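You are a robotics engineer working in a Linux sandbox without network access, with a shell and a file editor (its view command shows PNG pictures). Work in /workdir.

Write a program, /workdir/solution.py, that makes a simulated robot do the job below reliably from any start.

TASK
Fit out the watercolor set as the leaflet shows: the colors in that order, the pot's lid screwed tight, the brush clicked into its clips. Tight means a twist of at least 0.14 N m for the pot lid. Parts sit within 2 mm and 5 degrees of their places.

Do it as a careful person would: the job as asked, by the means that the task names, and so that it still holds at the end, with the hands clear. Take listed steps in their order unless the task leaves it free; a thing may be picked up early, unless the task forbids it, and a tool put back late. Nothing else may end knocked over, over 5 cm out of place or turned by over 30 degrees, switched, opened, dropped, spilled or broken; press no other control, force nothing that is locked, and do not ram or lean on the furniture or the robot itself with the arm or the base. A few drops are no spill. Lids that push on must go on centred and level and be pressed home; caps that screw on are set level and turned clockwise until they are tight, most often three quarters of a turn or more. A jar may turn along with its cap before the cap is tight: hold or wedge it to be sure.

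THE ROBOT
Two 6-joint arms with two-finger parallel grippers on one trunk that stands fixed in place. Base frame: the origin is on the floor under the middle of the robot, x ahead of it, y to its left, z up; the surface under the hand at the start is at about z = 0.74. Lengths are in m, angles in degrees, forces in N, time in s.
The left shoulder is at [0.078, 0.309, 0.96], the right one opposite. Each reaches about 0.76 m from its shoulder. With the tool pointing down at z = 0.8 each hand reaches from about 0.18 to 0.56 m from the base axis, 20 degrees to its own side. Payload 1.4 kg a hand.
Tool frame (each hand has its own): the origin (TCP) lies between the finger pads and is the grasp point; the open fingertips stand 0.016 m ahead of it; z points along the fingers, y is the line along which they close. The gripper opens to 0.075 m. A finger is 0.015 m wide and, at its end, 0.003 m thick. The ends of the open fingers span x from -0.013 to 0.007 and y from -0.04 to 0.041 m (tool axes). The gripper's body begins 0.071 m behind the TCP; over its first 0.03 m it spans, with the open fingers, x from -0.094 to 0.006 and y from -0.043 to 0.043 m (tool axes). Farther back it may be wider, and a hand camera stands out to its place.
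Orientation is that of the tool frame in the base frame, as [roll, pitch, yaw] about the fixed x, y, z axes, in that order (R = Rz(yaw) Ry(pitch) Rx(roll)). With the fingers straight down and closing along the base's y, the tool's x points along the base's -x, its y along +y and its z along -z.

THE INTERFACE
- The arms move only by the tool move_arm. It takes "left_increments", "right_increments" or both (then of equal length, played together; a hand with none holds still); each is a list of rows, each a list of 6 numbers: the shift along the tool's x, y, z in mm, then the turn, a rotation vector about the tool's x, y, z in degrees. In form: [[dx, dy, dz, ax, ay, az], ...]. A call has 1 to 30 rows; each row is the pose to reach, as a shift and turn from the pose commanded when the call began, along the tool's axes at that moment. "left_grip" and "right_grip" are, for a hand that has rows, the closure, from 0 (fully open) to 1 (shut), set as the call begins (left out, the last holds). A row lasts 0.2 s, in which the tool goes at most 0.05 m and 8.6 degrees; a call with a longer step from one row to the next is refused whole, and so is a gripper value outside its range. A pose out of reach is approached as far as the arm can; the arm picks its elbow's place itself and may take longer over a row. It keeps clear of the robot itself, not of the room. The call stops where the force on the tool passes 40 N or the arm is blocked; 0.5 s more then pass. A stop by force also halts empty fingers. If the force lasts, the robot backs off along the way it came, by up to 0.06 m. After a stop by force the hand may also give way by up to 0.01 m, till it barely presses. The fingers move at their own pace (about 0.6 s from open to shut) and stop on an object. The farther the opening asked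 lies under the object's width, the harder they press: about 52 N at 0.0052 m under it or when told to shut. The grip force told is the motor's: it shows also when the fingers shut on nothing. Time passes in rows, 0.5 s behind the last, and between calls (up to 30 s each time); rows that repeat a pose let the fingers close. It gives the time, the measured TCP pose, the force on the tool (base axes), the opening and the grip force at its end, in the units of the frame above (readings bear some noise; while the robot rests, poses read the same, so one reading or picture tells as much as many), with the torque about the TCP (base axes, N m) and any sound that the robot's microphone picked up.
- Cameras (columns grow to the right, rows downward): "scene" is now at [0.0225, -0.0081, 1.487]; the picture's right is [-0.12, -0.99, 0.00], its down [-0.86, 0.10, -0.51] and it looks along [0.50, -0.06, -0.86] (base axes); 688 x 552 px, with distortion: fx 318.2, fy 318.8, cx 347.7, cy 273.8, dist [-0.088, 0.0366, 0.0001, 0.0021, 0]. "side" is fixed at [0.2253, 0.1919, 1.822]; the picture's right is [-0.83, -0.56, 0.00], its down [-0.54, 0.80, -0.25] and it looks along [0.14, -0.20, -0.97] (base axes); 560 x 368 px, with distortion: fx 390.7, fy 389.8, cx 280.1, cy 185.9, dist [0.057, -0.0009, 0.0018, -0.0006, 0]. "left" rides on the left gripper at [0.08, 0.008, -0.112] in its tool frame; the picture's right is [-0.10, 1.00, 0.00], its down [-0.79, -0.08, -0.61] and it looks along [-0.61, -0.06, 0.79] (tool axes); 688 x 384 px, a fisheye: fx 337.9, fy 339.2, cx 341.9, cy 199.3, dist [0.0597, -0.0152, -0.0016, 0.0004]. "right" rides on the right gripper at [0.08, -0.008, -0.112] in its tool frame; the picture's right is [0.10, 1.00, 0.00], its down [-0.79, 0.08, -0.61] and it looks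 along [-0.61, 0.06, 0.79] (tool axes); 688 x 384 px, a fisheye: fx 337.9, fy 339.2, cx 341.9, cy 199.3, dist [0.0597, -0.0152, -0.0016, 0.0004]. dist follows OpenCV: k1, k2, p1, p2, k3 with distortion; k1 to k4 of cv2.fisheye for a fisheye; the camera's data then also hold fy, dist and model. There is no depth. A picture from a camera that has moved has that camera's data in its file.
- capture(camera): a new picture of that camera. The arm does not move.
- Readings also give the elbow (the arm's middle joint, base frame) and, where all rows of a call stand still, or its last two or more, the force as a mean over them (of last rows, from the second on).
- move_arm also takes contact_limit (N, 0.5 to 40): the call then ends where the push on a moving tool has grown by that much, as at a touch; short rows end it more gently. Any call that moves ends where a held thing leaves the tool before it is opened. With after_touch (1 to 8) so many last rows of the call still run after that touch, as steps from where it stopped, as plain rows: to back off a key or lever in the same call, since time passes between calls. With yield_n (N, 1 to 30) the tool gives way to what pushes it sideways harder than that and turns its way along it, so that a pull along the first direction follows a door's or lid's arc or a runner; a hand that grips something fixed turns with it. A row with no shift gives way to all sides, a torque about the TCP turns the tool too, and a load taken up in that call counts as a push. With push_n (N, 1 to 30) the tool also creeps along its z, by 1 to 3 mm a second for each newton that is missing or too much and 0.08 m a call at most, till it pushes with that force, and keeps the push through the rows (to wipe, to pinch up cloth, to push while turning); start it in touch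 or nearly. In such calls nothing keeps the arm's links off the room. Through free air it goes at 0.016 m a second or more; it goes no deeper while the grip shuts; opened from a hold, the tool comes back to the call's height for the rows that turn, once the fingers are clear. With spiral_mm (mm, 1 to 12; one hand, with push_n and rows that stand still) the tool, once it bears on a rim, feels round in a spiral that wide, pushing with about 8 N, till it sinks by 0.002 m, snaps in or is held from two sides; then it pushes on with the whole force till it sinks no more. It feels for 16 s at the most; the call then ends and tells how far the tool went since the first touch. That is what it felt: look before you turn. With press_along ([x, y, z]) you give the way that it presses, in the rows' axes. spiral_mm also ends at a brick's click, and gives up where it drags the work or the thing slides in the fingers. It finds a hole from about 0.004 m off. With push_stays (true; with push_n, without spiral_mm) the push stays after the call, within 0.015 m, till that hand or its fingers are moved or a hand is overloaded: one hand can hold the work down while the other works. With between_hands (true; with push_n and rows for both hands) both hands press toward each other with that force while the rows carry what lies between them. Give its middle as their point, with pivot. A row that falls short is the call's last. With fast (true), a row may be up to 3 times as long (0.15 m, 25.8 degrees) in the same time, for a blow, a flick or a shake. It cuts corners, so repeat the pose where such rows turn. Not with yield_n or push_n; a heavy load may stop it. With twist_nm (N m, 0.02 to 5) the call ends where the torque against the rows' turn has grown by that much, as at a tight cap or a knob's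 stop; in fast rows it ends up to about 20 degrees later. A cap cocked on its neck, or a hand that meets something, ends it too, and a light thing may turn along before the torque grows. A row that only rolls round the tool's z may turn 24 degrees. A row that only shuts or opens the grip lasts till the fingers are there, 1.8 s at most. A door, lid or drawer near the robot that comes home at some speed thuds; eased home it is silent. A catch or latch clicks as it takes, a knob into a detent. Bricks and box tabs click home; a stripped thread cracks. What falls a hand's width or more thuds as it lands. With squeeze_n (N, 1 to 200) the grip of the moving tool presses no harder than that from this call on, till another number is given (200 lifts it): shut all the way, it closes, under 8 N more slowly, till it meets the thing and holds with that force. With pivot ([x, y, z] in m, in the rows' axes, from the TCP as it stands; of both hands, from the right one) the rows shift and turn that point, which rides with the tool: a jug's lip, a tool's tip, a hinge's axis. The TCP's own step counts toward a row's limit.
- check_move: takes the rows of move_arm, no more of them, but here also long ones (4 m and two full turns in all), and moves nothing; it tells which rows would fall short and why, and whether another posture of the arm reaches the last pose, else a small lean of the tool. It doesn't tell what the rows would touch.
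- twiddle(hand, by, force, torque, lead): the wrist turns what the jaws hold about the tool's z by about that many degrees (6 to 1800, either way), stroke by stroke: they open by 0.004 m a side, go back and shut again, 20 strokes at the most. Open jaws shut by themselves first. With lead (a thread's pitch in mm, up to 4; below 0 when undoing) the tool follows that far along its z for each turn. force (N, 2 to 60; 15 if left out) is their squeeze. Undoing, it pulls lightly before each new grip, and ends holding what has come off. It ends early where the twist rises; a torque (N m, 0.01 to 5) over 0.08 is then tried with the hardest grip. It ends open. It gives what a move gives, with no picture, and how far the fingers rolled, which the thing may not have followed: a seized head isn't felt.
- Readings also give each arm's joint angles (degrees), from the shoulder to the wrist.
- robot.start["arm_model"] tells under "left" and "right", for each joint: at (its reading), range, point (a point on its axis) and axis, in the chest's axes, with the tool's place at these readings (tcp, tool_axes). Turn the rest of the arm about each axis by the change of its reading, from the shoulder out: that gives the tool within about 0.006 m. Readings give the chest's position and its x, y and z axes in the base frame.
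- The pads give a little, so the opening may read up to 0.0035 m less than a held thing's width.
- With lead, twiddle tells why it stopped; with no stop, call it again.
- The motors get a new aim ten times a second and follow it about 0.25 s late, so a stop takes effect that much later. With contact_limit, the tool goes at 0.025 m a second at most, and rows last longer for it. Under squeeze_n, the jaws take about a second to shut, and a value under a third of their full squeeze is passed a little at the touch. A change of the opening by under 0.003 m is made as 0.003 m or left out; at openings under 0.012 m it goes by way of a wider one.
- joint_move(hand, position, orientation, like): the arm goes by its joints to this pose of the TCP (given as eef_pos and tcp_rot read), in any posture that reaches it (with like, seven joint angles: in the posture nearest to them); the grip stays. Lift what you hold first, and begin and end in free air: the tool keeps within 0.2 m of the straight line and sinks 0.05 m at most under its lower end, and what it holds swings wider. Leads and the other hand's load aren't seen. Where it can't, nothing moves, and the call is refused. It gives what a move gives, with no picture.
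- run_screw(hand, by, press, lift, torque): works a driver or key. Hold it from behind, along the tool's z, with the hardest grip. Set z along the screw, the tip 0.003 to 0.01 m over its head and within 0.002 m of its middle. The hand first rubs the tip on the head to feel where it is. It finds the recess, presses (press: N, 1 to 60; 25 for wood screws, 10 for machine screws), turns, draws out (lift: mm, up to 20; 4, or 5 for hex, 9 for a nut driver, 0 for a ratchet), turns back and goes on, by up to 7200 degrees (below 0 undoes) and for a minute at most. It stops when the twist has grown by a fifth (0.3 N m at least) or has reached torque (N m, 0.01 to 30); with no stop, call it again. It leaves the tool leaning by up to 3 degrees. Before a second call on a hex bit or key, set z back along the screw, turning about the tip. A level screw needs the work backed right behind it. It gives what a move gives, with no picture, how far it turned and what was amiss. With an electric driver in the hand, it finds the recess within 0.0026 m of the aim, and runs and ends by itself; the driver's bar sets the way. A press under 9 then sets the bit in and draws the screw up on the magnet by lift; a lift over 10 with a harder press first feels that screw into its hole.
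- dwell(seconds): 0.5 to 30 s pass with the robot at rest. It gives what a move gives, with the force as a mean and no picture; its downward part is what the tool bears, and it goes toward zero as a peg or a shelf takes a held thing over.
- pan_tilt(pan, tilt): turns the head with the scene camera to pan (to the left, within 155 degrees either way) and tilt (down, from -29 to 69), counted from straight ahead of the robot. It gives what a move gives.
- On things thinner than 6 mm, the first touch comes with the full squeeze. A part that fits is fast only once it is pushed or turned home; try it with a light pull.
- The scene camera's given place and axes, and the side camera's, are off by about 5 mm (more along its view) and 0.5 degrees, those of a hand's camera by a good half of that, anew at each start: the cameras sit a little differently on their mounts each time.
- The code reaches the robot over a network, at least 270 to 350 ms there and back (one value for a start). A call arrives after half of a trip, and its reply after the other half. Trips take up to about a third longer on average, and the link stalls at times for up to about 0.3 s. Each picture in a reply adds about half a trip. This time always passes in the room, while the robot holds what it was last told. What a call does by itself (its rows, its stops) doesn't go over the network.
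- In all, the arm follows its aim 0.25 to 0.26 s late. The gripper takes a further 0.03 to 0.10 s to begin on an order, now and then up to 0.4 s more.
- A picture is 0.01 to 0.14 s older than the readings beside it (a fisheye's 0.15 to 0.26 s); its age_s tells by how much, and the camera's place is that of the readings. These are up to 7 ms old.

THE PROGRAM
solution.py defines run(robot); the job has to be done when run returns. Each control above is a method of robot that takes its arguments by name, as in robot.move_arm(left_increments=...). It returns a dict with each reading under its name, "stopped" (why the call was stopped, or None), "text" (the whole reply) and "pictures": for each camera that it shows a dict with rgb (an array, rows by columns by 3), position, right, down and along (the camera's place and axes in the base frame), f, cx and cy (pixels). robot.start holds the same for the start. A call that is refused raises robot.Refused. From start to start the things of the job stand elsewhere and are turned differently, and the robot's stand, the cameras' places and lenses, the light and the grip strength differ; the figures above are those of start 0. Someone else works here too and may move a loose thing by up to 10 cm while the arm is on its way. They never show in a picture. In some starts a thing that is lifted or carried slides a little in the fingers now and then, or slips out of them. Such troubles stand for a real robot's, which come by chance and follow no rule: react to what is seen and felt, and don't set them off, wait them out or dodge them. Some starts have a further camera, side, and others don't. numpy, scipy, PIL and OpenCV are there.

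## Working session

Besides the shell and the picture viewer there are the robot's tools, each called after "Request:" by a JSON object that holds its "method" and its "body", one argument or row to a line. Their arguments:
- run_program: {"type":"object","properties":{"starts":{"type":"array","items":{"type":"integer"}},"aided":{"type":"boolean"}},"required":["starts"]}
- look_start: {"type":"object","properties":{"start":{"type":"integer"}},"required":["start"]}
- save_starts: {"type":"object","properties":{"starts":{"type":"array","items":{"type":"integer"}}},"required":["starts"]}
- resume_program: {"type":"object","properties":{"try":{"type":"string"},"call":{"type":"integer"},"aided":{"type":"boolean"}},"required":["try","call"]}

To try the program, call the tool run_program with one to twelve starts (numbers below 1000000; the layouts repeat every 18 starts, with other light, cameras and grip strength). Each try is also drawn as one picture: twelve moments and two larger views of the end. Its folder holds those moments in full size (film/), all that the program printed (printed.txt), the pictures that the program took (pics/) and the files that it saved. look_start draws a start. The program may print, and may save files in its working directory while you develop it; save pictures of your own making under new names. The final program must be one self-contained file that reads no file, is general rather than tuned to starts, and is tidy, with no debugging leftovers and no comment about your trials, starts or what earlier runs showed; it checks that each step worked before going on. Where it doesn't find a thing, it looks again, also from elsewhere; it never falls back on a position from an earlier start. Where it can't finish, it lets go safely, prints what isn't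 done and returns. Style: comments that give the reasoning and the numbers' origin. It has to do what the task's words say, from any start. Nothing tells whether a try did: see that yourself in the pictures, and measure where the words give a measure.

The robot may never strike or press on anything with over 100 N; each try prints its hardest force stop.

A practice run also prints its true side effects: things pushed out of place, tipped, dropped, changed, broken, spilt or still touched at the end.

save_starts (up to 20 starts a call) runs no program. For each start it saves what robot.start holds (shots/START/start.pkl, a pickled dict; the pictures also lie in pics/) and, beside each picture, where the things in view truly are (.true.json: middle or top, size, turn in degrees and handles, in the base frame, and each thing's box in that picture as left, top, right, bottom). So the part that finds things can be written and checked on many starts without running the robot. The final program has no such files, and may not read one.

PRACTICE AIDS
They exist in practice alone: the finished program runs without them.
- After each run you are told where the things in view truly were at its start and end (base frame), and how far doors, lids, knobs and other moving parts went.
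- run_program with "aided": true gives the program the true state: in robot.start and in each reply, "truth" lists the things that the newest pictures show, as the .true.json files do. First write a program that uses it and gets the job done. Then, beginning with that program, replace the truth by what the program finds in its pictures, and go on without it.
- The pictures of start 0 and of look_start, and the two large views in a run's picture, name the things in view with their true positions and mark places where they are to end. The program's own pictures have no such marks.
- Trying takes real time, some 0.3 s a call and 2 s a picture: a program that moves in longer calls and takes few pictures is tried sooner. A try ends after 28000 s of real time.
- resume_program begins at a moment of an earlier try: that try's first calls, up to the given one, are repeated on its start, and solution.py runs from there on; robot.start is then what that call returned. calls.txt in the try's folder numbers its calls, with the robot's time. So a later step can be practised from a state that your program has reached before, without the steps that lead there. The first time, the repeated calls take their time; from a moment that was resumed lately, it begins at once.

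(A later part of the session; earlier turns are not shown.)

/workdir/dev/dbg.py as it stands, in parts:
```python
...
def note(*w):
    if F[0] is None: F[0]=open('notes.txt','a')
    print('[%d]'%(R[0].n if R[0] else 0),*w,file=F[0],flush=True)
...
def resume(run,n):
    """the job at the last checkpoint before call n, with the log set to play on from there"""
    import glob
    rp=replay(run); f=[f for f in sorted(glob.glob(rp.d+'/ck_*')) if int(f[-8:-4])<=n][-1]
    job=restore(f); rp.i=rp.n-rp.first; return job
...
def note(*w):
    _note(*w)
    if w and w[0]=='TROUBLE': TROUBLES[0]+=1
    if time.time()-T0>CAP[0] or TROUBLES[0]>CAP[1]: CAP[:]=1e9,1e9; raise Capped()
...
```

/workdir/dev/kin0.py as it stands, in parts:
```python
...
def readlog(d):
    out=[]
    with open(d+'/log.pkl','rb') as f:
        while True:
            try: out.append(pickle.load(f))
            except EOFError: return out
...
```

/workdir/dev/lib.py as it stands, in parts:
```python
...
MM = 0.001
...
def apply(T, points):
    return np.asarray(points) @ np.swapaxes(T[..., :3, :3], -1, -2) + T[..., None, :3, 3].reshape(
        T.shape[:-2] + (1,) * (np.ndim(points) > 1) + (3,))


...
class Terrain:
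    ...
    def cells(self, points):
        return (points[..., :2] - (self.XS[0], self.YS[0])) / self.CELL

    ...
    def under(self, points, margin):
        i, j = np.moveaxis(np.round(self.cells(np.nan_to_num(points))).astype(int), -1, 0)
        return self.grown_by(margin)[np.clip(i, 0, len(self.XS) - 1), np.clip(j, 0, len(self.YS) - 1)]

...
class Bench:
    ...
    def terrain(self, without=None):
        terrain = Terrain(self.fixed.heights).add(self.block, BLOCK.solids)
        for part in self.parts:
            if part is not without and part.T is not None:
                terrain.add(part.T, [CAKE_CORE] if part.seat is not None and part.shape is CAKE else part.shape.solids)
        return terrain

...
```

```bash
cd /workdir/dev && cat > q4.py <<'E'
from dbg import *
import kin0
for run,n,side in (('027_start48',332,None),('039_start210',312,None),('039_start204',235,None),('037_start96',219,None),('027_start39',372,None),('039_start204',266,None),('037_start102',305,None)):
    L={r['n']:r for _,_,r in kin0.readlog('/workdir/runs/'+run)[1:]}; r=L[n]
    job=resume(run,n)
    arm=min(job.arms,key=lambda a:r[a.name+'_eef_pos'][2]); arm.note(r); H=arm.hand
    W=apply(H,np.array([(-94,-45,-62),(-94,0,-62),(-94,45,-62)])*MM); i,j=np.round(job.fixed.cells(W)).astype(int).T
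    print(run,n,'tcp',H[:3,3]*1e3,'corner',(W*1e3).round().tolist(),'on top',job.top[i,j],'terrain',job.terrain().under(W,0)*1e3)
    print('    ',[(t['centre'],t['size'],t['yaw']) for t in kin0.readlog('/workdir/runs/'+run)[0][2].get('truth',[]) if 'board' in t['name']])
E
OMP_NUM_THREADS=1 python q4.py 2>&1 | cut -c1-260; cat ../src/pB_job.py
```

```text
027_start48 332 tcp [439.3 299.  754.9] corner [[468.0, 416.0, 740.0], [424.0, 409.0, 740.0], [379.0, 403.0, 740.0]] on top [False False False] terrain [740. 740. 740.]
     [([0.5, -0.345, 0.751], [0.2, 0.22, 0.022], -90.0)]
039_start210 312 tcp [432.9 290.4 755.7] corner [[462.0, 407.0, 740.0], [417.0, 401.0, 740.0], [373.0, 395.0, 740.0]] on top [False False False] terrain [740. 740. 740.]
     [([0.49, 0.153, 0.744], [0.22, 0.27, 0.008], -89.0)]
039_start204 235 tcp [329.5  35.9 761.1] corner [[289.0, 149.0, 747.0], [256.0, 120.0, 746.0], [222.0, 90.0, 746.0]] on top [ True  True False] terrain [740. 740. 740.]
     [([0.453, 0.198, 0.744], [0.22, 0.27, 0.008], -91.0)]
037_start96 219 tcp [382.7  37.6 759.4] corner [[286.0, -35.0, 750.0], [325.0, -59.0, 751.0], [363.0, -82.0, 751.0]] on top [ True  True  True] terrain [740. 740. 740.]
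     [([0.453, 0.198, 0.744], [0.22, 0.27, 0.008], -91.0)]
027_start39 372 tcp [ 619.  -188.8  766.9] corner [[546.0, -284.0, 753.0], [589.0, -296.0, 752.0], [632.0, -308.0, 752.0]] on top [ True  True  True] terrain [748. 740. 740.]
     [([0.442, 0.206, 0.744], [0.22, 0.27, 0.008], -89.0)]
039_start204 266 tcp [337.6  38.9 756.8] corner [[300.0, 154.0, 749.0], [266.0, 125.0, 748.0], [231.0, 96.0, 748.0]] on top [ True  True False] terrain [740. 740. 740.]
     [([0.453, 0.198, 0.744], [0.22, 0.27, 0.008], -91.0)]
037_start102 305 tcp [447.1 297.5 756.3] corner [[477.0, 415.0, 747.0], [433.0, 409.0, 747.0], [388.0, 403.0, 747.0]] on top [False False False] terrain [740. 740. 740.]
     [([0.5, -0.345, 0.751], [0.2, 0.22, 0.022], -90.0)]
# ----------------------------------------------------------------------------
# The job
# ----------------------------------------------------------------------------

class Job(Fitter):
    PATIENCE = 7000     # seconds after which nothing more is tried: some 500 for each part

    def __init__(self, robot):
        super().__init__(robot)
        self.racks = [make_rack(), make_rack()]
        self.rows = [[make_cake(*colour) for colour in row.items()] for row in (WARM, COOL)]
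        self.pot, self.lid, self.jar, self.dish, self.brush = make_pot(), make_lid(), make_jar(), make_dish(), make_brush()
        self.parts = [*self.racks, *self.rows[0], *self.rows[1], self.pot, self.lid, self.dish, self.brush]
        for cake in self.rows[0] + self.rows[1]:
            cake.rivals = [other for other in self.rows[0] + self.rows[1] if other is not cake]
        self.tight = self.clicked = False

    def plan(self, part, goal):
        """The next transfer toward the goal: straight there if that is easy, else by way of a free spot."""
        terrain, stops, move = self.terrain(part), NO_POSES, None
        if np.isinf(efforts(self.arms, part, part.grasps, part.T[None], terrain, False).min()):
            return None
        fitting = self.fitting_costs(part, goal, terrain)
        for ways, count, easy in ((part.resting, 0, 5), (part.lying[0][0], 60, np.inf), (part.resting, 150, np.inf)):
            stops = np.concatenate([stops, free_places(part, ways, terrain, self.top, count)]) if count else stops
            move = first_transfer(self.arms, part, part.grasps, stops, goal, terrain, fitting)
            if move is not None and move.cost < easy:
                break
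        return move

    def attempt(self, step, done, count, part):
        """Repeats a step on a part till it is done, making ready anew after any trouble."""
        for _ in range(count):
            if done() or max(arm.clock for arm in self.arms) > self.PATIENCE:
                break
            try:
                self.recover()
                step()
            except SETBACKS as trouble:
                part.setbacks += 1
                print("Setback:", trouble)
                note("TROUBLE", trouble)
        return done()

    def advance(self, part, goal):
        """Brings a part a step nearer to a goal. On the last step it is left in the hand, and the
        transfer is returned."""
        if part.T is None:
            self.find(part)
        move = self.plan(part, goal)
        if move is None:
            return None if part.shape in (CAKE, RACK) and self.snatch(part) else self.drag(part)
        note("PLAN", part.name, move.arm.name, "w %.0f lean %.0f %.0f cost %.1f" % (move.grasp.width / MM, angle_between((move.start @ move.grasp.hand)[:3, 2], -UP),
             angle_between((move.end @ move.grasp.hand)[:3, 2], -UP), move.cost), "last" if move.last else move.end[:3, 3] / MM)
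        self.take(move)
        return move if move.last else self.lay(move)

    def intruder(self, part, goal):
        """A loose part that lies where another is to go."""
        for other in self.parts:
            if other is not part and other.T is not None and other.seat is None:
                if Terrain().add(other.T, other.shape.solids).under(apply(goal, footprint(part)), 0).max() > goal[2, 3]:
                    return other

    def install(self, part, seat, base=None):
        """Gets a part into its seat (block's frame), as long as the part that bears the seat is in its own."""
        def step():
            other = self.intruder(part, self.block @ seat)
            if other is not None:
                move = self.advance(other, free_places(other, other.resting, self.terrain(), self.top, 1)[0])
                return move and self.lay(move)
            move = self.advance(part, self.block @ seat)
            if move is not None:
                (self.clip if part is self.brush else self.insert)(move, seat)
                if not self.check(part, seat, move.arm):
                    raise Trouble("the %s doesn't sit right" % part.name)

        mark(self, part.name)
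        self.attempt(step, lambda: part.seat is not None or base is not None and base.seat is None, 16, part)
        return part.seat is not None and (base is None or base.seat is not None)

    def screw_on(self, seat):
        """Puts the pot in its seat, the lid on the pot, and runs the lid down its thread."""
        pot, lid = self.pot, self.lid

        def down():
            return lid.seat is not None and lid.seat[2, 3] < (BLOCK_FLOOR + LID_DOWN + 2) * MM

        for force in (12, 16, 20):
            if not (self.install(pot, seat) and self.install(lid, raised(pot.seat, LID_SET * MM), pot)):
                continue
            mark(self, "run_down")
            self.attempt(lambda: self.run_down(lid, force), lambda: lid.seat is None or down(), 2, lid)
            if down():
                self.parts = [self.jar if part is pot else part for part in self.parts if part is not lid]
                self.jar.T, self.jar.seat = pot.T, pot.seat
                return

    def close_pot(self, seat):
        """Leaves the pot in its seat with its lid screwed tight."""
        jar = self.jar

        def step():
            if self.install(jar, seat):
                mark(self, "tighten")
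                move = first_transfer(self.arms, jar, JAR_LEANING_GRASPS, NO_POSES, jar.T, self.terrain(jar))
                if move is None:
                    raise Trouble("no hand can lift the pot by its lid")
                self.take(move)
                try:
                    self.tighten(move)
                except Trouble as trouble:
                    if move.arm.astray or self.helper is not None:
                        raise
                    print("Setback:", trouble)
                    note("TROUBLE", trouble)
                self.insert(move, seat)
                self.check(jar, seat, move.arm)

        if jar not in self.parts:
            self.screw_on(seat)
        if jar in self.parts:
            self.attempt(step, lambda: self.tight, 4, jar)
            self.install(jar, seat)

    def fit_out(self):
        """The leaflet's steps: racks, warm cakes, cool cakes, pot, lid, dish, brush. What is done is passed over."""
        def hollow(centre):
            return shift(np.r_[centre, BLOCK_FLOOR] * MM)

        # Either rack fits either pocket.
        for rack, centre in zip(self.racks, POCKETS):
            self.install(rack, hollow(centre))
        for rack, row in zip(self.racks, self.rows):
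            # The second pass is for a cake that its neighbour has unseated.
            for cake, x in 2 * list(zip(row, CELLS)):
                if rack.seat is not None:
                    self.install(cake, rack.seat @ shift(x * MM, 0, RACK_FLOOR * MM))
        self.close_pot(hollow(POT_RECESS))
        self.install(self.dish, hollow(DISH_RECESS))
        if not self.clicked:
            self.brush.seat = None
        self.install(self.brush, shift(np.array(BRUSH_PLACE) * MM) @ ry(-90))

    def review(self):
        """Looks the whole set over once more. A cake that sits right shows that its rack does."""
        self.recover()
        mark(self, "review")
        seated = [part for part in self.parts if part.seat is not None and part not in self.racks]
        spots = np.array([self.block[:3, 3]] + [part.centre for part in seated])
        arm = min(self.arms, key=lambda arm: np.linalg.norm(self.block[:3, 3] - arm.kin.foot))
        pictures = [self.set_by_block(picture) for picture in self.survey(arm, spots, 4)]
        for part in seated:
            T, seat = part.T, part.seat
            best = sorted(pictures, key=lambda picture: picture.worth(part.centre[None])[0])[-3:]
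            if not self.judge(part, seat, best, 0.15):
                # Heights show poorly from afar, so a doubt is settled from close by.
                part.T, part.seat = T, seat
                self.judge(part, seat, self.two_views(arm, apply(seat, part.middle)), 0.1)

    def undone(self):
        """What is left of the job."""
        left = ["the %s isn't in its place" % part.name for part in self.parts if part.seat is None]
        return left + ["the lid isn't tight"] * (not self.tight) + ["the brush hasn't clicked in"] * (not self.clicked)

    def finish(self):
        """Sets down whatever is held, and takes the hands away."""
        for _ in range(4):
            try:
                self.recover()
                return self.park()
            except SETBACKS as trouble:
                print("Setback:", trouble)


def run(robot):
    job = Job(robot)
    try:
        job.explore()
        for _ in range(3):
            job.fit_out()
            try:
                job.review()
            except SETBACKS as trouble:
                print("Setback:", trouble)
                note("TROUBLE", trouble)
                continue
            if not job.undone():
                break
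    except SETBACKS as trouble:
        print("Stopped:", trouble)
    finally:
        job.finish()
    print("Not done: " + "; ".join(job.undone()) if job.undone() else "The set is fitted out.")
```

```bash
cd /workdir && sed -n 1,75p src/p4b_parts.py && cat src/pA_fit.py
```

```text
# ----------------------------------------------------------------------------
# The loose parts
# ----------------------------------------------------------------------------

# Tones over those of the table's green, as the hand cameras show them. Gloss makes a cake paler and
# shade makes it deeper, so each cake has the two ends of its range.
WARM = {"yellow": (0.34, 0.6, 0.38, 0.4, 2.3, -0.4), "orange": (0.83, 0.55, 0.0, 0.95, 1.85, -0.8),
        "red": (0.9, -0.16, 0.1, 1.9, -0.13, -0.8), "pink": (0.75, -0.42, 0.34, 1.0, -0.57, 0.13)}
COOL = {"purple": (0.5, -0.73, -0.05, 0.83, -1.22, -0.42), "blue": (0.01, -0.6, 0.03, -0.53, -1.0, -0.46),
        "green": (-0.2, 0.16, 0.0, -1.05, 0.8, -1.1), "brown": (0.48, 0.02, -0.2, 0.7, 0.4, -0.75)}
GREY, BLACK, PALE_BLUE = (0.19, -0.14, 0.0), (0.2, -0.18, -0.75), (0.01, -0.22, 0.0)
TEAL, BOARD, BEECH = (-0.5, -0.11, -0.5), (0.44, 0.13, -0.05), (0.35, 0.17, 0.28)
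WHITE = (0.19, -0.14, 0.4)


def tone_match(found, tone, shade=0.7):
    """1 where the tones found are the tone asked for, or in its range, falling to 0. Strong colours
    vary more, and so do those in shadow, which darkens by about `shade`."""
    pale, deep = np.asarray(tone)[..., :3], np.asarray(tone)[..., -3:]
    share = ((found - pale) * (deep - pale))[..., :2].sum(-1) / (((deep - pale)[..., :2] ** 2).sum(-1) + 1e-9)
    red, yellow, light = np.moveaxis(found - pale - np.clip(share, 0, 1)[..., None] * (deep - pale), -1, 0)
    spread = 0.075 ** 2 + ((pale[..., :2] - GREY[:2]) ** 2).sum(-1) / 16 + (0.08 * np.minimum(light, 0)) ** 2
    return np.exp(-0.5 * ((red ** 2 + yellow ** 2) / spread + (light / np.where(light < 0, shade, 0.45)) ** 2))


def coat(tone, r, z, half=None):
    """Spots of a tone round a wall at the height z, or over a face there if r is negative (mm)."""
    points, out = Shape.ring(r if half else abs(r), half, 7)
    normals = out if r >= 0 else 0 * out + UP * (1 if z > 0 else -1)
    return np.hstack([(points + UP * z) * MM, normals, np.resize(tone, (len(points), 6))])


def leaning(*tilts):
    return np.array([rz(way) @ rx(tilt) @ rz(-way) for tilt in tilts for way in range(0, 360, 45)])


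def spun(poses, step, turn_deg=360):
    """The poses, turned about the vertical in steps."""
    return (rz(np.arange(0, turn_deg, step))[:, None] @ poses).reshape(-1, 4, 4)


FLAT, NO_POSES = np.eye(4)[None], np.zeros((0, 4, 4))


class Part:
    """A loose thing. T is its pose, or None while it isn't known. paint lists spots with their normals
    and tones, its own colour first. lying lists the ways it may lie, each as poses and their odds."""

    def __init__(self, name, shape, paint, lying, grasps, spin_deg, squeeze=30):
        self.name, self.shape, self.paint, self.lying = name, shape, np.vstack(paint), lying
        self.grasps, self.symmetries, self.squeeze = grasps, rz(np.arange(0, 360, spin_deg)), squeeze
        self.resting = np.concatenate([poses for poses, _ in lying if np.abs(poses[0, 2, :3]).max() > 0.999])
        self.corners = np.vstack([solid.corners for solid in shape.solids])
        self.middle = (self.corners.min(0) + self.corners.max(0)) / 2
        self.radius = np.linalg.norm(self.corners - self.middle, axis=1).max()
        self.round = spin_deg < 180
        self.rivals = []            # parts that differ from it in colour alone
        self.flips = about(self.middle, rx([180])) if shape is POT else NO_POSES    # turns that keep its outline
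        self.T = None
        self.last_seen = None       # where it was when it was last seen or held
        self.missed_at = []         # where it was looked for in vain
        self.setbacks = 0           # how often handling it has gone wrong
        self.stops = 0              # how often it has been set down on the way
        self.seat = None            # its pose in the block's frame, once it is in its place

    @property
    def centre(self):
        return apply(self.T, self.middle)

    def colouring(self, poses, picture):
        """For each of many poses, how well the picture has the part's colours where they belong."""
        seen = inv(picture.T) @ poses
        points, normals, tone = self.paint[:, :3], self.paint[:, 3:6], self.paint[:, 6:]
        facing = np.clip((unit(inv(seen)[:, None, :3, 3] - points) * normals).sum(-1), 0, 1)
        pixels = picture.pixels(apply(seen, points))
# ----------------------------------------------------------------------------
# Fitting the parts in
# ----------------------------------------------------------------------------

def slanted(part, side, tilt, across, height):
    """A part's pose in its seat's frame with the corner on one side lowest, moved toward that side and
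    lifted (mm). At full tilt (1) its far edges are 5 mm higher, which is the depth of the hollows."""
    half = part.corners[part.corners[:, 2] < MM, :2].max(0)
    side = unit(np.array(side)) if part.round else np.array(side)
    x, y = side * 2.5 * MM / half * tilt
    return shift(np.r_[side * across, height] * MM) @ about(np.r_[side * half, 0], from_twist(np.array([0, 0, 0, -y, x, 0])))


SLANTS = [(side, tilt) for tilt in (1, 0.7, 0.45, 0.2) for side in ((1, 1), (1, -1), (-1, 1), (-1, -1))]


def entry(part, tilt):
    """The way into a seat, as arguments for slanted. The seats leave under 1 mm a side and have no lead-in,
    and the arm can't be aimed so well. These ways catch about 4 mm either way."""
    if part.shape is LID:
        # The pot is so light that any rubbing on its rim drags it along. So the lid, tilted by 17 degrees,
        # stays 1.5 mm over the rim, hooks the neck with its low edge till the neck nests in it, and is levelled.
        tilt, low = 2.6 * tilt, 7 - 6.5 * tilt
        return (tilt, 6, 21), (tilt, 6, 12), (tilt, 6, low), (tilt, -3.5, low), (0, -3, 0), (0, -1, -2)
    # A part comes down into a hollow corner first, slides on till the walls stop it, and is levelled there.
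    # Along a rack the next cake is only 6 mm off.
    back = np.array([-3 if part.shape is CAKE else -4.5, -4.5])
    return ((tilt, back - 2, 21), (tilt, back - 2, 13), (tilt, back, 6), (tilt, back, -2.5), (tilt, 3.2, -3), (tilt, 8, -3),
            (0, 6, -3), (0, 2, -3))


def perches(part):
    """How a part may sit, in its seat's frame, if it isn't home: an edge on the rim, all on it, or upside down."""
    if part.shape is BRUSH:
        return [shift(6 * MM, 0, 0)]
    return ([slanted(part, side, 1, -2.5, 0) for side in ((1, 0), (-1, 0), (0, 1), (0, -1))]
            + [slanted(part, side, 0, 2.5, 4.6) for side, _ in SLANTS[:4]] + list(part.flips))


class Fitter(Hands):
    TWIST = 0.24        # N m over the wrist's own friction: 0.14 are asked, and a reading is good to 0.04

    def slant_costs(self, arm, part, hand, opening, S, terrain):
        """What each of the SLANTS into the seat S costs, for a hand that holds the part at `hand`.
        The terrain is too coarse for fingers between cakes, so their gap to those is reckoned here."""
        steep, back, _ = entry(part, 1)[2]
        keys = ((back, 6), (back, 0), (1, 0))
        hands = S @ np.array([[slanted(part, side, steep * tilt, *key) for key in keys] for side, tilt in SLANTS]) @ hand
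        costs = effort(arm, hands.reshape(-1, 4, 4), opening, terrain, 8 * MM).reshape(hands.shape[:2]).max(1)
        tips, gap = apply(hands, hand_points(opening, arm.side)[0]), np.full(len(SLANTS), 2.5 * MM)
        for T, solid in self.screens(part):
            if solid is CAKE.solids[0]:
                gap = np.minimum(gap, solid.distance(apply(inv(T), tips)).min((1, 2)))
        return np.minimum(costs, 99) + [12 * (1 - tilt) for _, tilt in SLANTS] + 1.5 * (2.5 - gap / MM)

    def fitting_costs(self, part, goal, terrain):
        """The cost of the best slant for each arm, grasp and symmetry. Round parts have room all round."""
        costs = efforts(self.arms, part, part.grasps, goal[None], terrain, True)[:, :, 0]
        for a, g, k in [] if part.round else np.argwhere(np.isfinite(costs)):
            hand = part.symmetries[k] @ part.grasps[g].hand
            costs[a, g, k] = self.slant_costs(self.arms[a], part, hand, part.grasps[g].width, goal, terrain).min()
        return costs

    def insert(self, move, seat):
        """Sets the held part into its seat, and lets go once the picture shows it down."""
        part, arm, bias = move.part, move.arm, np.zeros(3)
        spin = part.spun_like(np.eye(4), inv(self.block @ seat) @ move.end)
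        costs = self.slant_costs(arm, part, spin @ inv(move.held), move.grasp.width, self.block @ seat, self.terrain())
        note("costs", costs[:8])
        # A part on the rim of a hollow is 4.6 mm too high, the lid on the pot's rim 6 mm.
        rim, push = (6 * MM, -1) if part.shape is LID else (4.6 * MM, 1)
        for attempt in range(4):
            side, tilt = SLANTS[costs.argmin()]
            note("insert", side, tilt)
            hover, *way = [slanted(part, side, *key) @ spin for key in entry(part, tilt)]
            picture = self.carry(move, self.block @ seat @ hover, attempt > 0)
            S = self.block_under(move, picture) @ seat
            show("hover", picture, (BLOCK, S @ inv(seat), self.screens()))
            arm.glide(*[S @ shift(bias) @ T @ inv(move.held) for T in way], step=2.5 * MM)
            note("level", to_twist(inv(S @ spin) @ arm.hand @ move.held) / sigmas(1, 1), arm.reply[arm.name + "_force"])
            picture, _ = self.in_hand(move)
            try:
                T = inv(self.block_under(move, picture) @ seat) @ arm.hand @ move.held
            except Trouble:
                # The block is light: a part that has gone in may have taken it along. The closer look will tell.
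                return self.let_go(move)
            off = apply(T, part.middle) - part.middle
            note("set", off / MM, "tilt %.0f" % angle_between(T[:3, 2], UP))
            truth(self, part, seat)
            # A height that stays doubtful is left to the closer look.
            if off[2] < (0.72 + 0.08 * attempt) * rim and angle_between(T[:3, 2], UP) < 9:
                return self.let_go(move)
            arm.lift(0.02)
            # The arm would miss in the same way again, so the next try leans and aims against the miss.
            miss = np.clip(off[:2], -5 * MM, 5 * MM)
            bias[:2] -= 0.4 * miss
            costs += [2 * (other == side) + push * miss @ other / (4 * MM) for other, _ in SLANTS]
        raise Trouble("the %s doesn't go in" % part.name)

    def clip(self, move, seat):
        """Lays the brush in its clips and presses it till it snaps in. Nothing there sets it lengthwise, and it
        snaps only within 2 mm of its place, so it is pressed where the picture shows it within about 1 mm.
        Where it doesn't snap even so, the picture is off, and it is tried a little to either side."""
        part, arm = move.part, move.arm
        spin = part.spun_like(np.eye(4), inv(self.block @ seat) @ move.end)
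        S = self.block_under(move, self.carry(move, self.block @ raised(seat, 0.025) @ spin)) @ seat
        arm.snapped = False
        for along in np.array([0, 2.5, -2.5, 5, -5, 1, -1]) * MM:
            for attempt in range(6):
                hand = S @ shift(0, 0, along) @ spin @ inv(move.held)
                arm.settle(raised(hand, 8 * MM), UP, MM, 2 * MM)
                arm.glide(raised(hand, -2.5 * MM), step=2 * MM)
                picture, _ = self.in_hand(move)
                S = self.block_under(move, picture) @ seat
                between_clips = loosely(S @ spin, (1.5, 1.5, 10), (1.5, 1.5, 30))
                fit = part.fit(arm.hand @ move.held, [picture], between_clips, wobble=STEADY)
                off = apply(inv(S) @ fit.T, part.middle) - part.middle - (0, 0, along)
                note("in clips %.2f" % fit.merit, along / MM, off / MM, (arm.hand - hand)[:3, 3] / MM, arm.snapped)
                show("clips", picture, (BRUSH, fit.T), (BLOCK, S @ inv(seat), self.screens()))
                truth(self, part, seat)
                if arm.snapped or np.linalg.norm(off[:2]) < 2.5 * MM and abs(off[2]) < (0.8 + 0.15 * attempt) * MM:
                    self.press_home(arm)
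                    break
                arm.lift(0.012)
            truth(self, part, seat)
            if arm.snapped:
                self.clicked = True
                return self.let_go(move)
            arm.lift(0.012)
        raise Trouble("the brush doesn't click into its clips")

    @staticmethod
    def press_home(arm):
        """Bears down harder and harder, and once more after the snap. From 25 N on the handle slides in the fingers."""
        hand = arm.hand
        for force in (10, 15, 20, 24):
            snapped = arm.snapped
            arm.press([hand], force)
            note("press", force, arm.reply[arm.name + "_force"], arm.reply.get("heard"), (arm.hand - hand)[:3, 3] / MM)
            if snapped and force > 10:
                break
        arm.press([hand], 0)

    def judge(self, part, seat, pictures, benefit=0.03):
        """Notes where a part on the block is, and tells whether that is its seat. A free fit can bend to
        stray edges, so the seat is held against the likely wrong poses, each with the same play.
        The seat has the benefit of the doubt by so much support."""
        S = self.block @ seat
        options = dict(screens=self.screens(part) + [(self.block, BLOCK.solids[0])], wobble=sigmas(0.4, 0.08))
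        seated, *others = [part.held_to(S @ T, pictures, **options) for T in (np.eye(4), *perches(part))]
        wrong = max(others, key=lambda fit: fit.support)
        free = part.refine(np.array([wrong.T, seated.T, part.T]), pictures, **options)
        note("JUDGE", part.name, "seated %.2f/%.2f wrong %d %.2f free %.2f/%.2f" % (seated.merit, seated.support, others.index(wrong), wrong.support, free.merit, free.support),
             to_twist(inv(S) @ part.spun_like(free.T, S)) / sigmas(1, 1), to_twist(inv(S) @ seated.T) / sigmas(1, 1))
        for k, picture in enumerate(pictures):  # DEV
            show("judge%d" % k, picture, (part.shape, free.T, options["screens"]), (part.shape, S, options["screens"]))
        truth(self, part, seat)
        if (seated.merit + benefit > 0.43 and seated.support + benefit > max(wrong.support, free.support - 0.12, 0.48)
                and not part.mistaken(seated.T, pictures)):
            part.T, part.seat, part.last_seen = seated.T, inv(self.block) @ seated.T, S[:3, 3]
        elif free.merit > 0.42:
            part.lies(part.spun_like(free.T, S), self.terrain(part))
        else:
            part.T = part.seat = None
        return part.seat is not None

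    def set_by_block(self, picture):
        """The picture, with its camera's place taken from the block in it."""
        picture.T = self.block @ inv(self.sight(picture, self.screens())) @ picture.T
        return picture

    def two_views(self, arm, place, again=True):
        """Close pictures of a place (block's frame), slanting and from sides far apart, so that heights show."""
        if self.block_lost:
            self.find_block()
        terrain, spot = self.terrain(), apply(self.block, place)
        poses, q = self.viewpoints(arm, spot, terrain, (0.16, 0.185, 0.21, 0.25))
        if not len(poses):
            raise Trouble("the %s hand can't look at the block" % arm.name)
        sights = (poses @ arm.lens)[:, :3, 3] - spot
        travel = np.abs(q - arm.q).max(1)
        costs = ((angle_between(sights, UP) - 40) / 15) ** 2 + np.linalg.norm(sights, axis=1) / 0.04 + travel
        pairs = costs[:, None] + costs + (np.maximum(65 - angle_between(sights[:, None], sights), 0) / 12) ** 2
        pictures = []
        for i in sorted(np.unravel_index(pairs.argmin(), pairs.shape), key=lambda i: travel[i]):
            self.travel(arm, poses[i], terrain, opening=0.075)
            try:
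                pictures.append(self.set_by_block(arm.look()))
            except Trouble:
                if not again:
                    raise
                return self.two_views(arm, place, again=False)
        return pictures

    def check(self, part, seat, arm):
        """Looks whether the part that the arm has just left sits in its seat, and its neighbours still in theirs."""
        pictures = self.two_views(arm, apply(seat, part.middle))
        spot, seated = apply(self.block @ seat, part.middle), self.judge(part, seat, pictures)
        for other in self.parts:
            if other is not part and other.seat is not None and np.linalg.norm(other.centre - spot) < 0.03:
                # A lid hides much of its pot, but if it sits right, so does the pot.
                if other.shape is CAKE or other.shape is POT and not seated:
                    self.judge(other, other.seat, pictures, 0.15 if other.shape is CAKE else 0.3)
        return seated

    # -- the lid

    def run_down(self, lid, force):
        """Turns the lid clockwise, stroke by stroke, by the 525 degrees of its thread and some to spare.
        It is pressed down meanwhile, for from 8 N on the pot stays put while the thread runs free."""
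        terrain = self.terrain(lid)
        costs = efforts(self.arms, lid, TURNING_GRASPS, lid.T[None], terrain, False)[:, :, 0]
        sweeps = (150, 120, 100, 80, 60, 40, 30)
        # A stroke costs what its worst posture does, and the shorter the strokes, the more it takes of them.
        costs = np.array([np.max([np.roll(costs, -k, 2) for k in range(sweep // 10 + 1)], 0) + 300 / sweep
                          for sweep in sweeps])
        if np.isinf(costs.min()):
            raise Trouble("no hand can turn the lid")
        s, a, g, k = np.unravel_index(costs.argmin(), costs.shape)
        sweep, arm, grasp, seat = sweeps[s], self.arms[a], TURNING_GRASPS[g], lid.seat
        arc = rz(10 * k + np.arange(sweep, -1, -5)) @ grasp.hand
        note("run down", arm.name, sweep, "lean %.0f" % angle_between(grasp.hand[:3, 2], -UP), costs.min())
        self.travel(arm, raised(lid.T @ arc[0], 0.034), self.terrain(), opening=grasp.wide)
        S = self.sight(arm.look(), self.screens()) @ seat
        for turned in range(0, 580, sweep):
            sunk = min(turned / 360 * PITCH, seat[2, 3] / MM - BLOCK_FLOOR - LID_DOWN)
            poses = raised(S, -sunk * MM) @ arc
            if turned:
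                arm.swing(arm.joints_for(raised(poses[::-1], 0.018)))
            arm.settle(poses[0], UP, 3 * MM, 2.5 * MM)
            arm.grip(0.0, squeeze_n=40)
            holding = abs(arm.opening - grasp.width + MM) < 3.5 * MM
            if holding:
                arm.press(poses[:1], force)
                arm.press(poses, force)
                note("stroke", turned, arm.opening, arm.reply[arm.name + "_force"], arm.reply[arm.name + "_ft_torque"], to_twist(inv(poses[-1]) @ arm.hand) / sigmas(1, 1))
                arm.press(poses[-1:], 0)
            arm.grip(grasp.wide)
            arm.lift(0.018)
            if not holding:
                raise Trouble("the fingers don't get hold of the lid")
        pictures = self.two_views(arm, apply(seat, lid.middle))
        for height in (LID_DOWN, LID_SET):
            lid.T = self.block @ raised(seat, (BLOCK_FLOOR + height) * MM - seat[2, 3])
            if self.judge(lid, inv(self.block) @ lid.T, pictures, 0.08):
                break

    def meeting(self, move, other):
        """A pose of the held pot, well over the table, in which the other hand can come to its foot along
        its axis and which leaves both arms the most room. Random poses are bred toward that."""
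        low, high = np.array([(0.34, -0.15, 0.98, -180, 60, -180), (0.44, 0.15, 1.14, 180, 130, 180)])
        tries = self.chance.uniform(low, high, (60000, 6))
        for spread in (0.1, 0.05, 0.02, 0):
            poses = shifts(tries[:, :3]) @ rz(tries[:, 3]) @ ry(tries[:, 4]) @ rz(tries[:, 5])
            room = move.arm.kin.room(move.arm.joints_for(poses @ inv(move.held)))
            for back in (0, STANDOFF):
                room = np.minimum(room, other.kin.room(other.joints_for(poses @ shift(0, 0, -back)) * (1, 1, 1, 1, 1, 0)))
            best = np.argsort(-room)[:50]
            tries = np.repeat(tries[best], 200, 0)
            tries = np.clip(tries + self.chance.normal(size=tries.shape) * spread * (high - low), low, high)
        note("meeting", poses[best[0], :3, 3] / MM, poses[best[0], :3, 2], room[best[0]])
        if room[best[0]] < 5:
            raise Trouble("the hands can't meet")
        return poses[best[0]]

    def tighten(self, move):
        """The pot turns in its recess long before the lid is tight. So one hand holds the lid in mid-air,
        and the other takes the pot by its foot, along its axis, and turns it with the wrist's roll alone."""
        arm = next(arm for arm in self.arms if arm is not move.arm)
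        self.carry(move, self.meeting(move, arm))
        # On the pot's axis with a bite of 22 mm, rolled to the beginning of a stroke.
        hand = move.arm.hand @ move.held @ shift(0, 0, 6 * MM)
        hand = hand @ turn(2, -rad(80) - arm.joints_for(hand)[5] * arm.kin.sign[5])
        path = route(arm, hand @ shift(0, 0, -STANDOFF), self.unexplored())
        try:
            self.helper = arm
            arm.swing(path, opening=0.075)
            for _ in range(5):
                arm.glide(hand)
                idle = np.mean([self.roll(arm) for _ in range(5)][1:])
                arm.grip(0.0, squeeze_n=200)
                note("foot closed", arm.opening, move.arm.opening, "idle %.2f" % idle)
                if abs(arm.opening - 0.037) > 4 * MM:
                    raise Trouble("the fingers don't get hold of the pot")
                twists = [0]
                for _ in range(48):
                    twists.append(self.roll(arm) - idle)
                    if np.mean(twists[-2:]) > self.TWIST:
                        self.tight = True
                        return
                arm.grip(0.07)
        finally:
            self.withdraw(arm)
        raise Trouble("the lid doesn't get tight")

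    @staticmethod
    def roll(arm):
        """Rolls the wrist clockwise by a step so small that the twist grows by 0.3 N m at the most, even
        against the thread's end. Returns the twist."""
        aim = arm.aim + rad([0, 0, 0, 0, 0, 3]) * arm.kin.sign
        reply = arm.send([aim, aim])
        torque = -np.array(reply[arm.name + "_ft_torque"]) @ arm.hand[:3, 2]
        note("twist %.1f lag %.2f torque %.3f" % (np.degrees(arm.q[5]), np.degrees(arm.aim - arm.q)[5], torque), reply.get("heard"), reply[arm.name + "_force"], arm.opening)
        return torque
```

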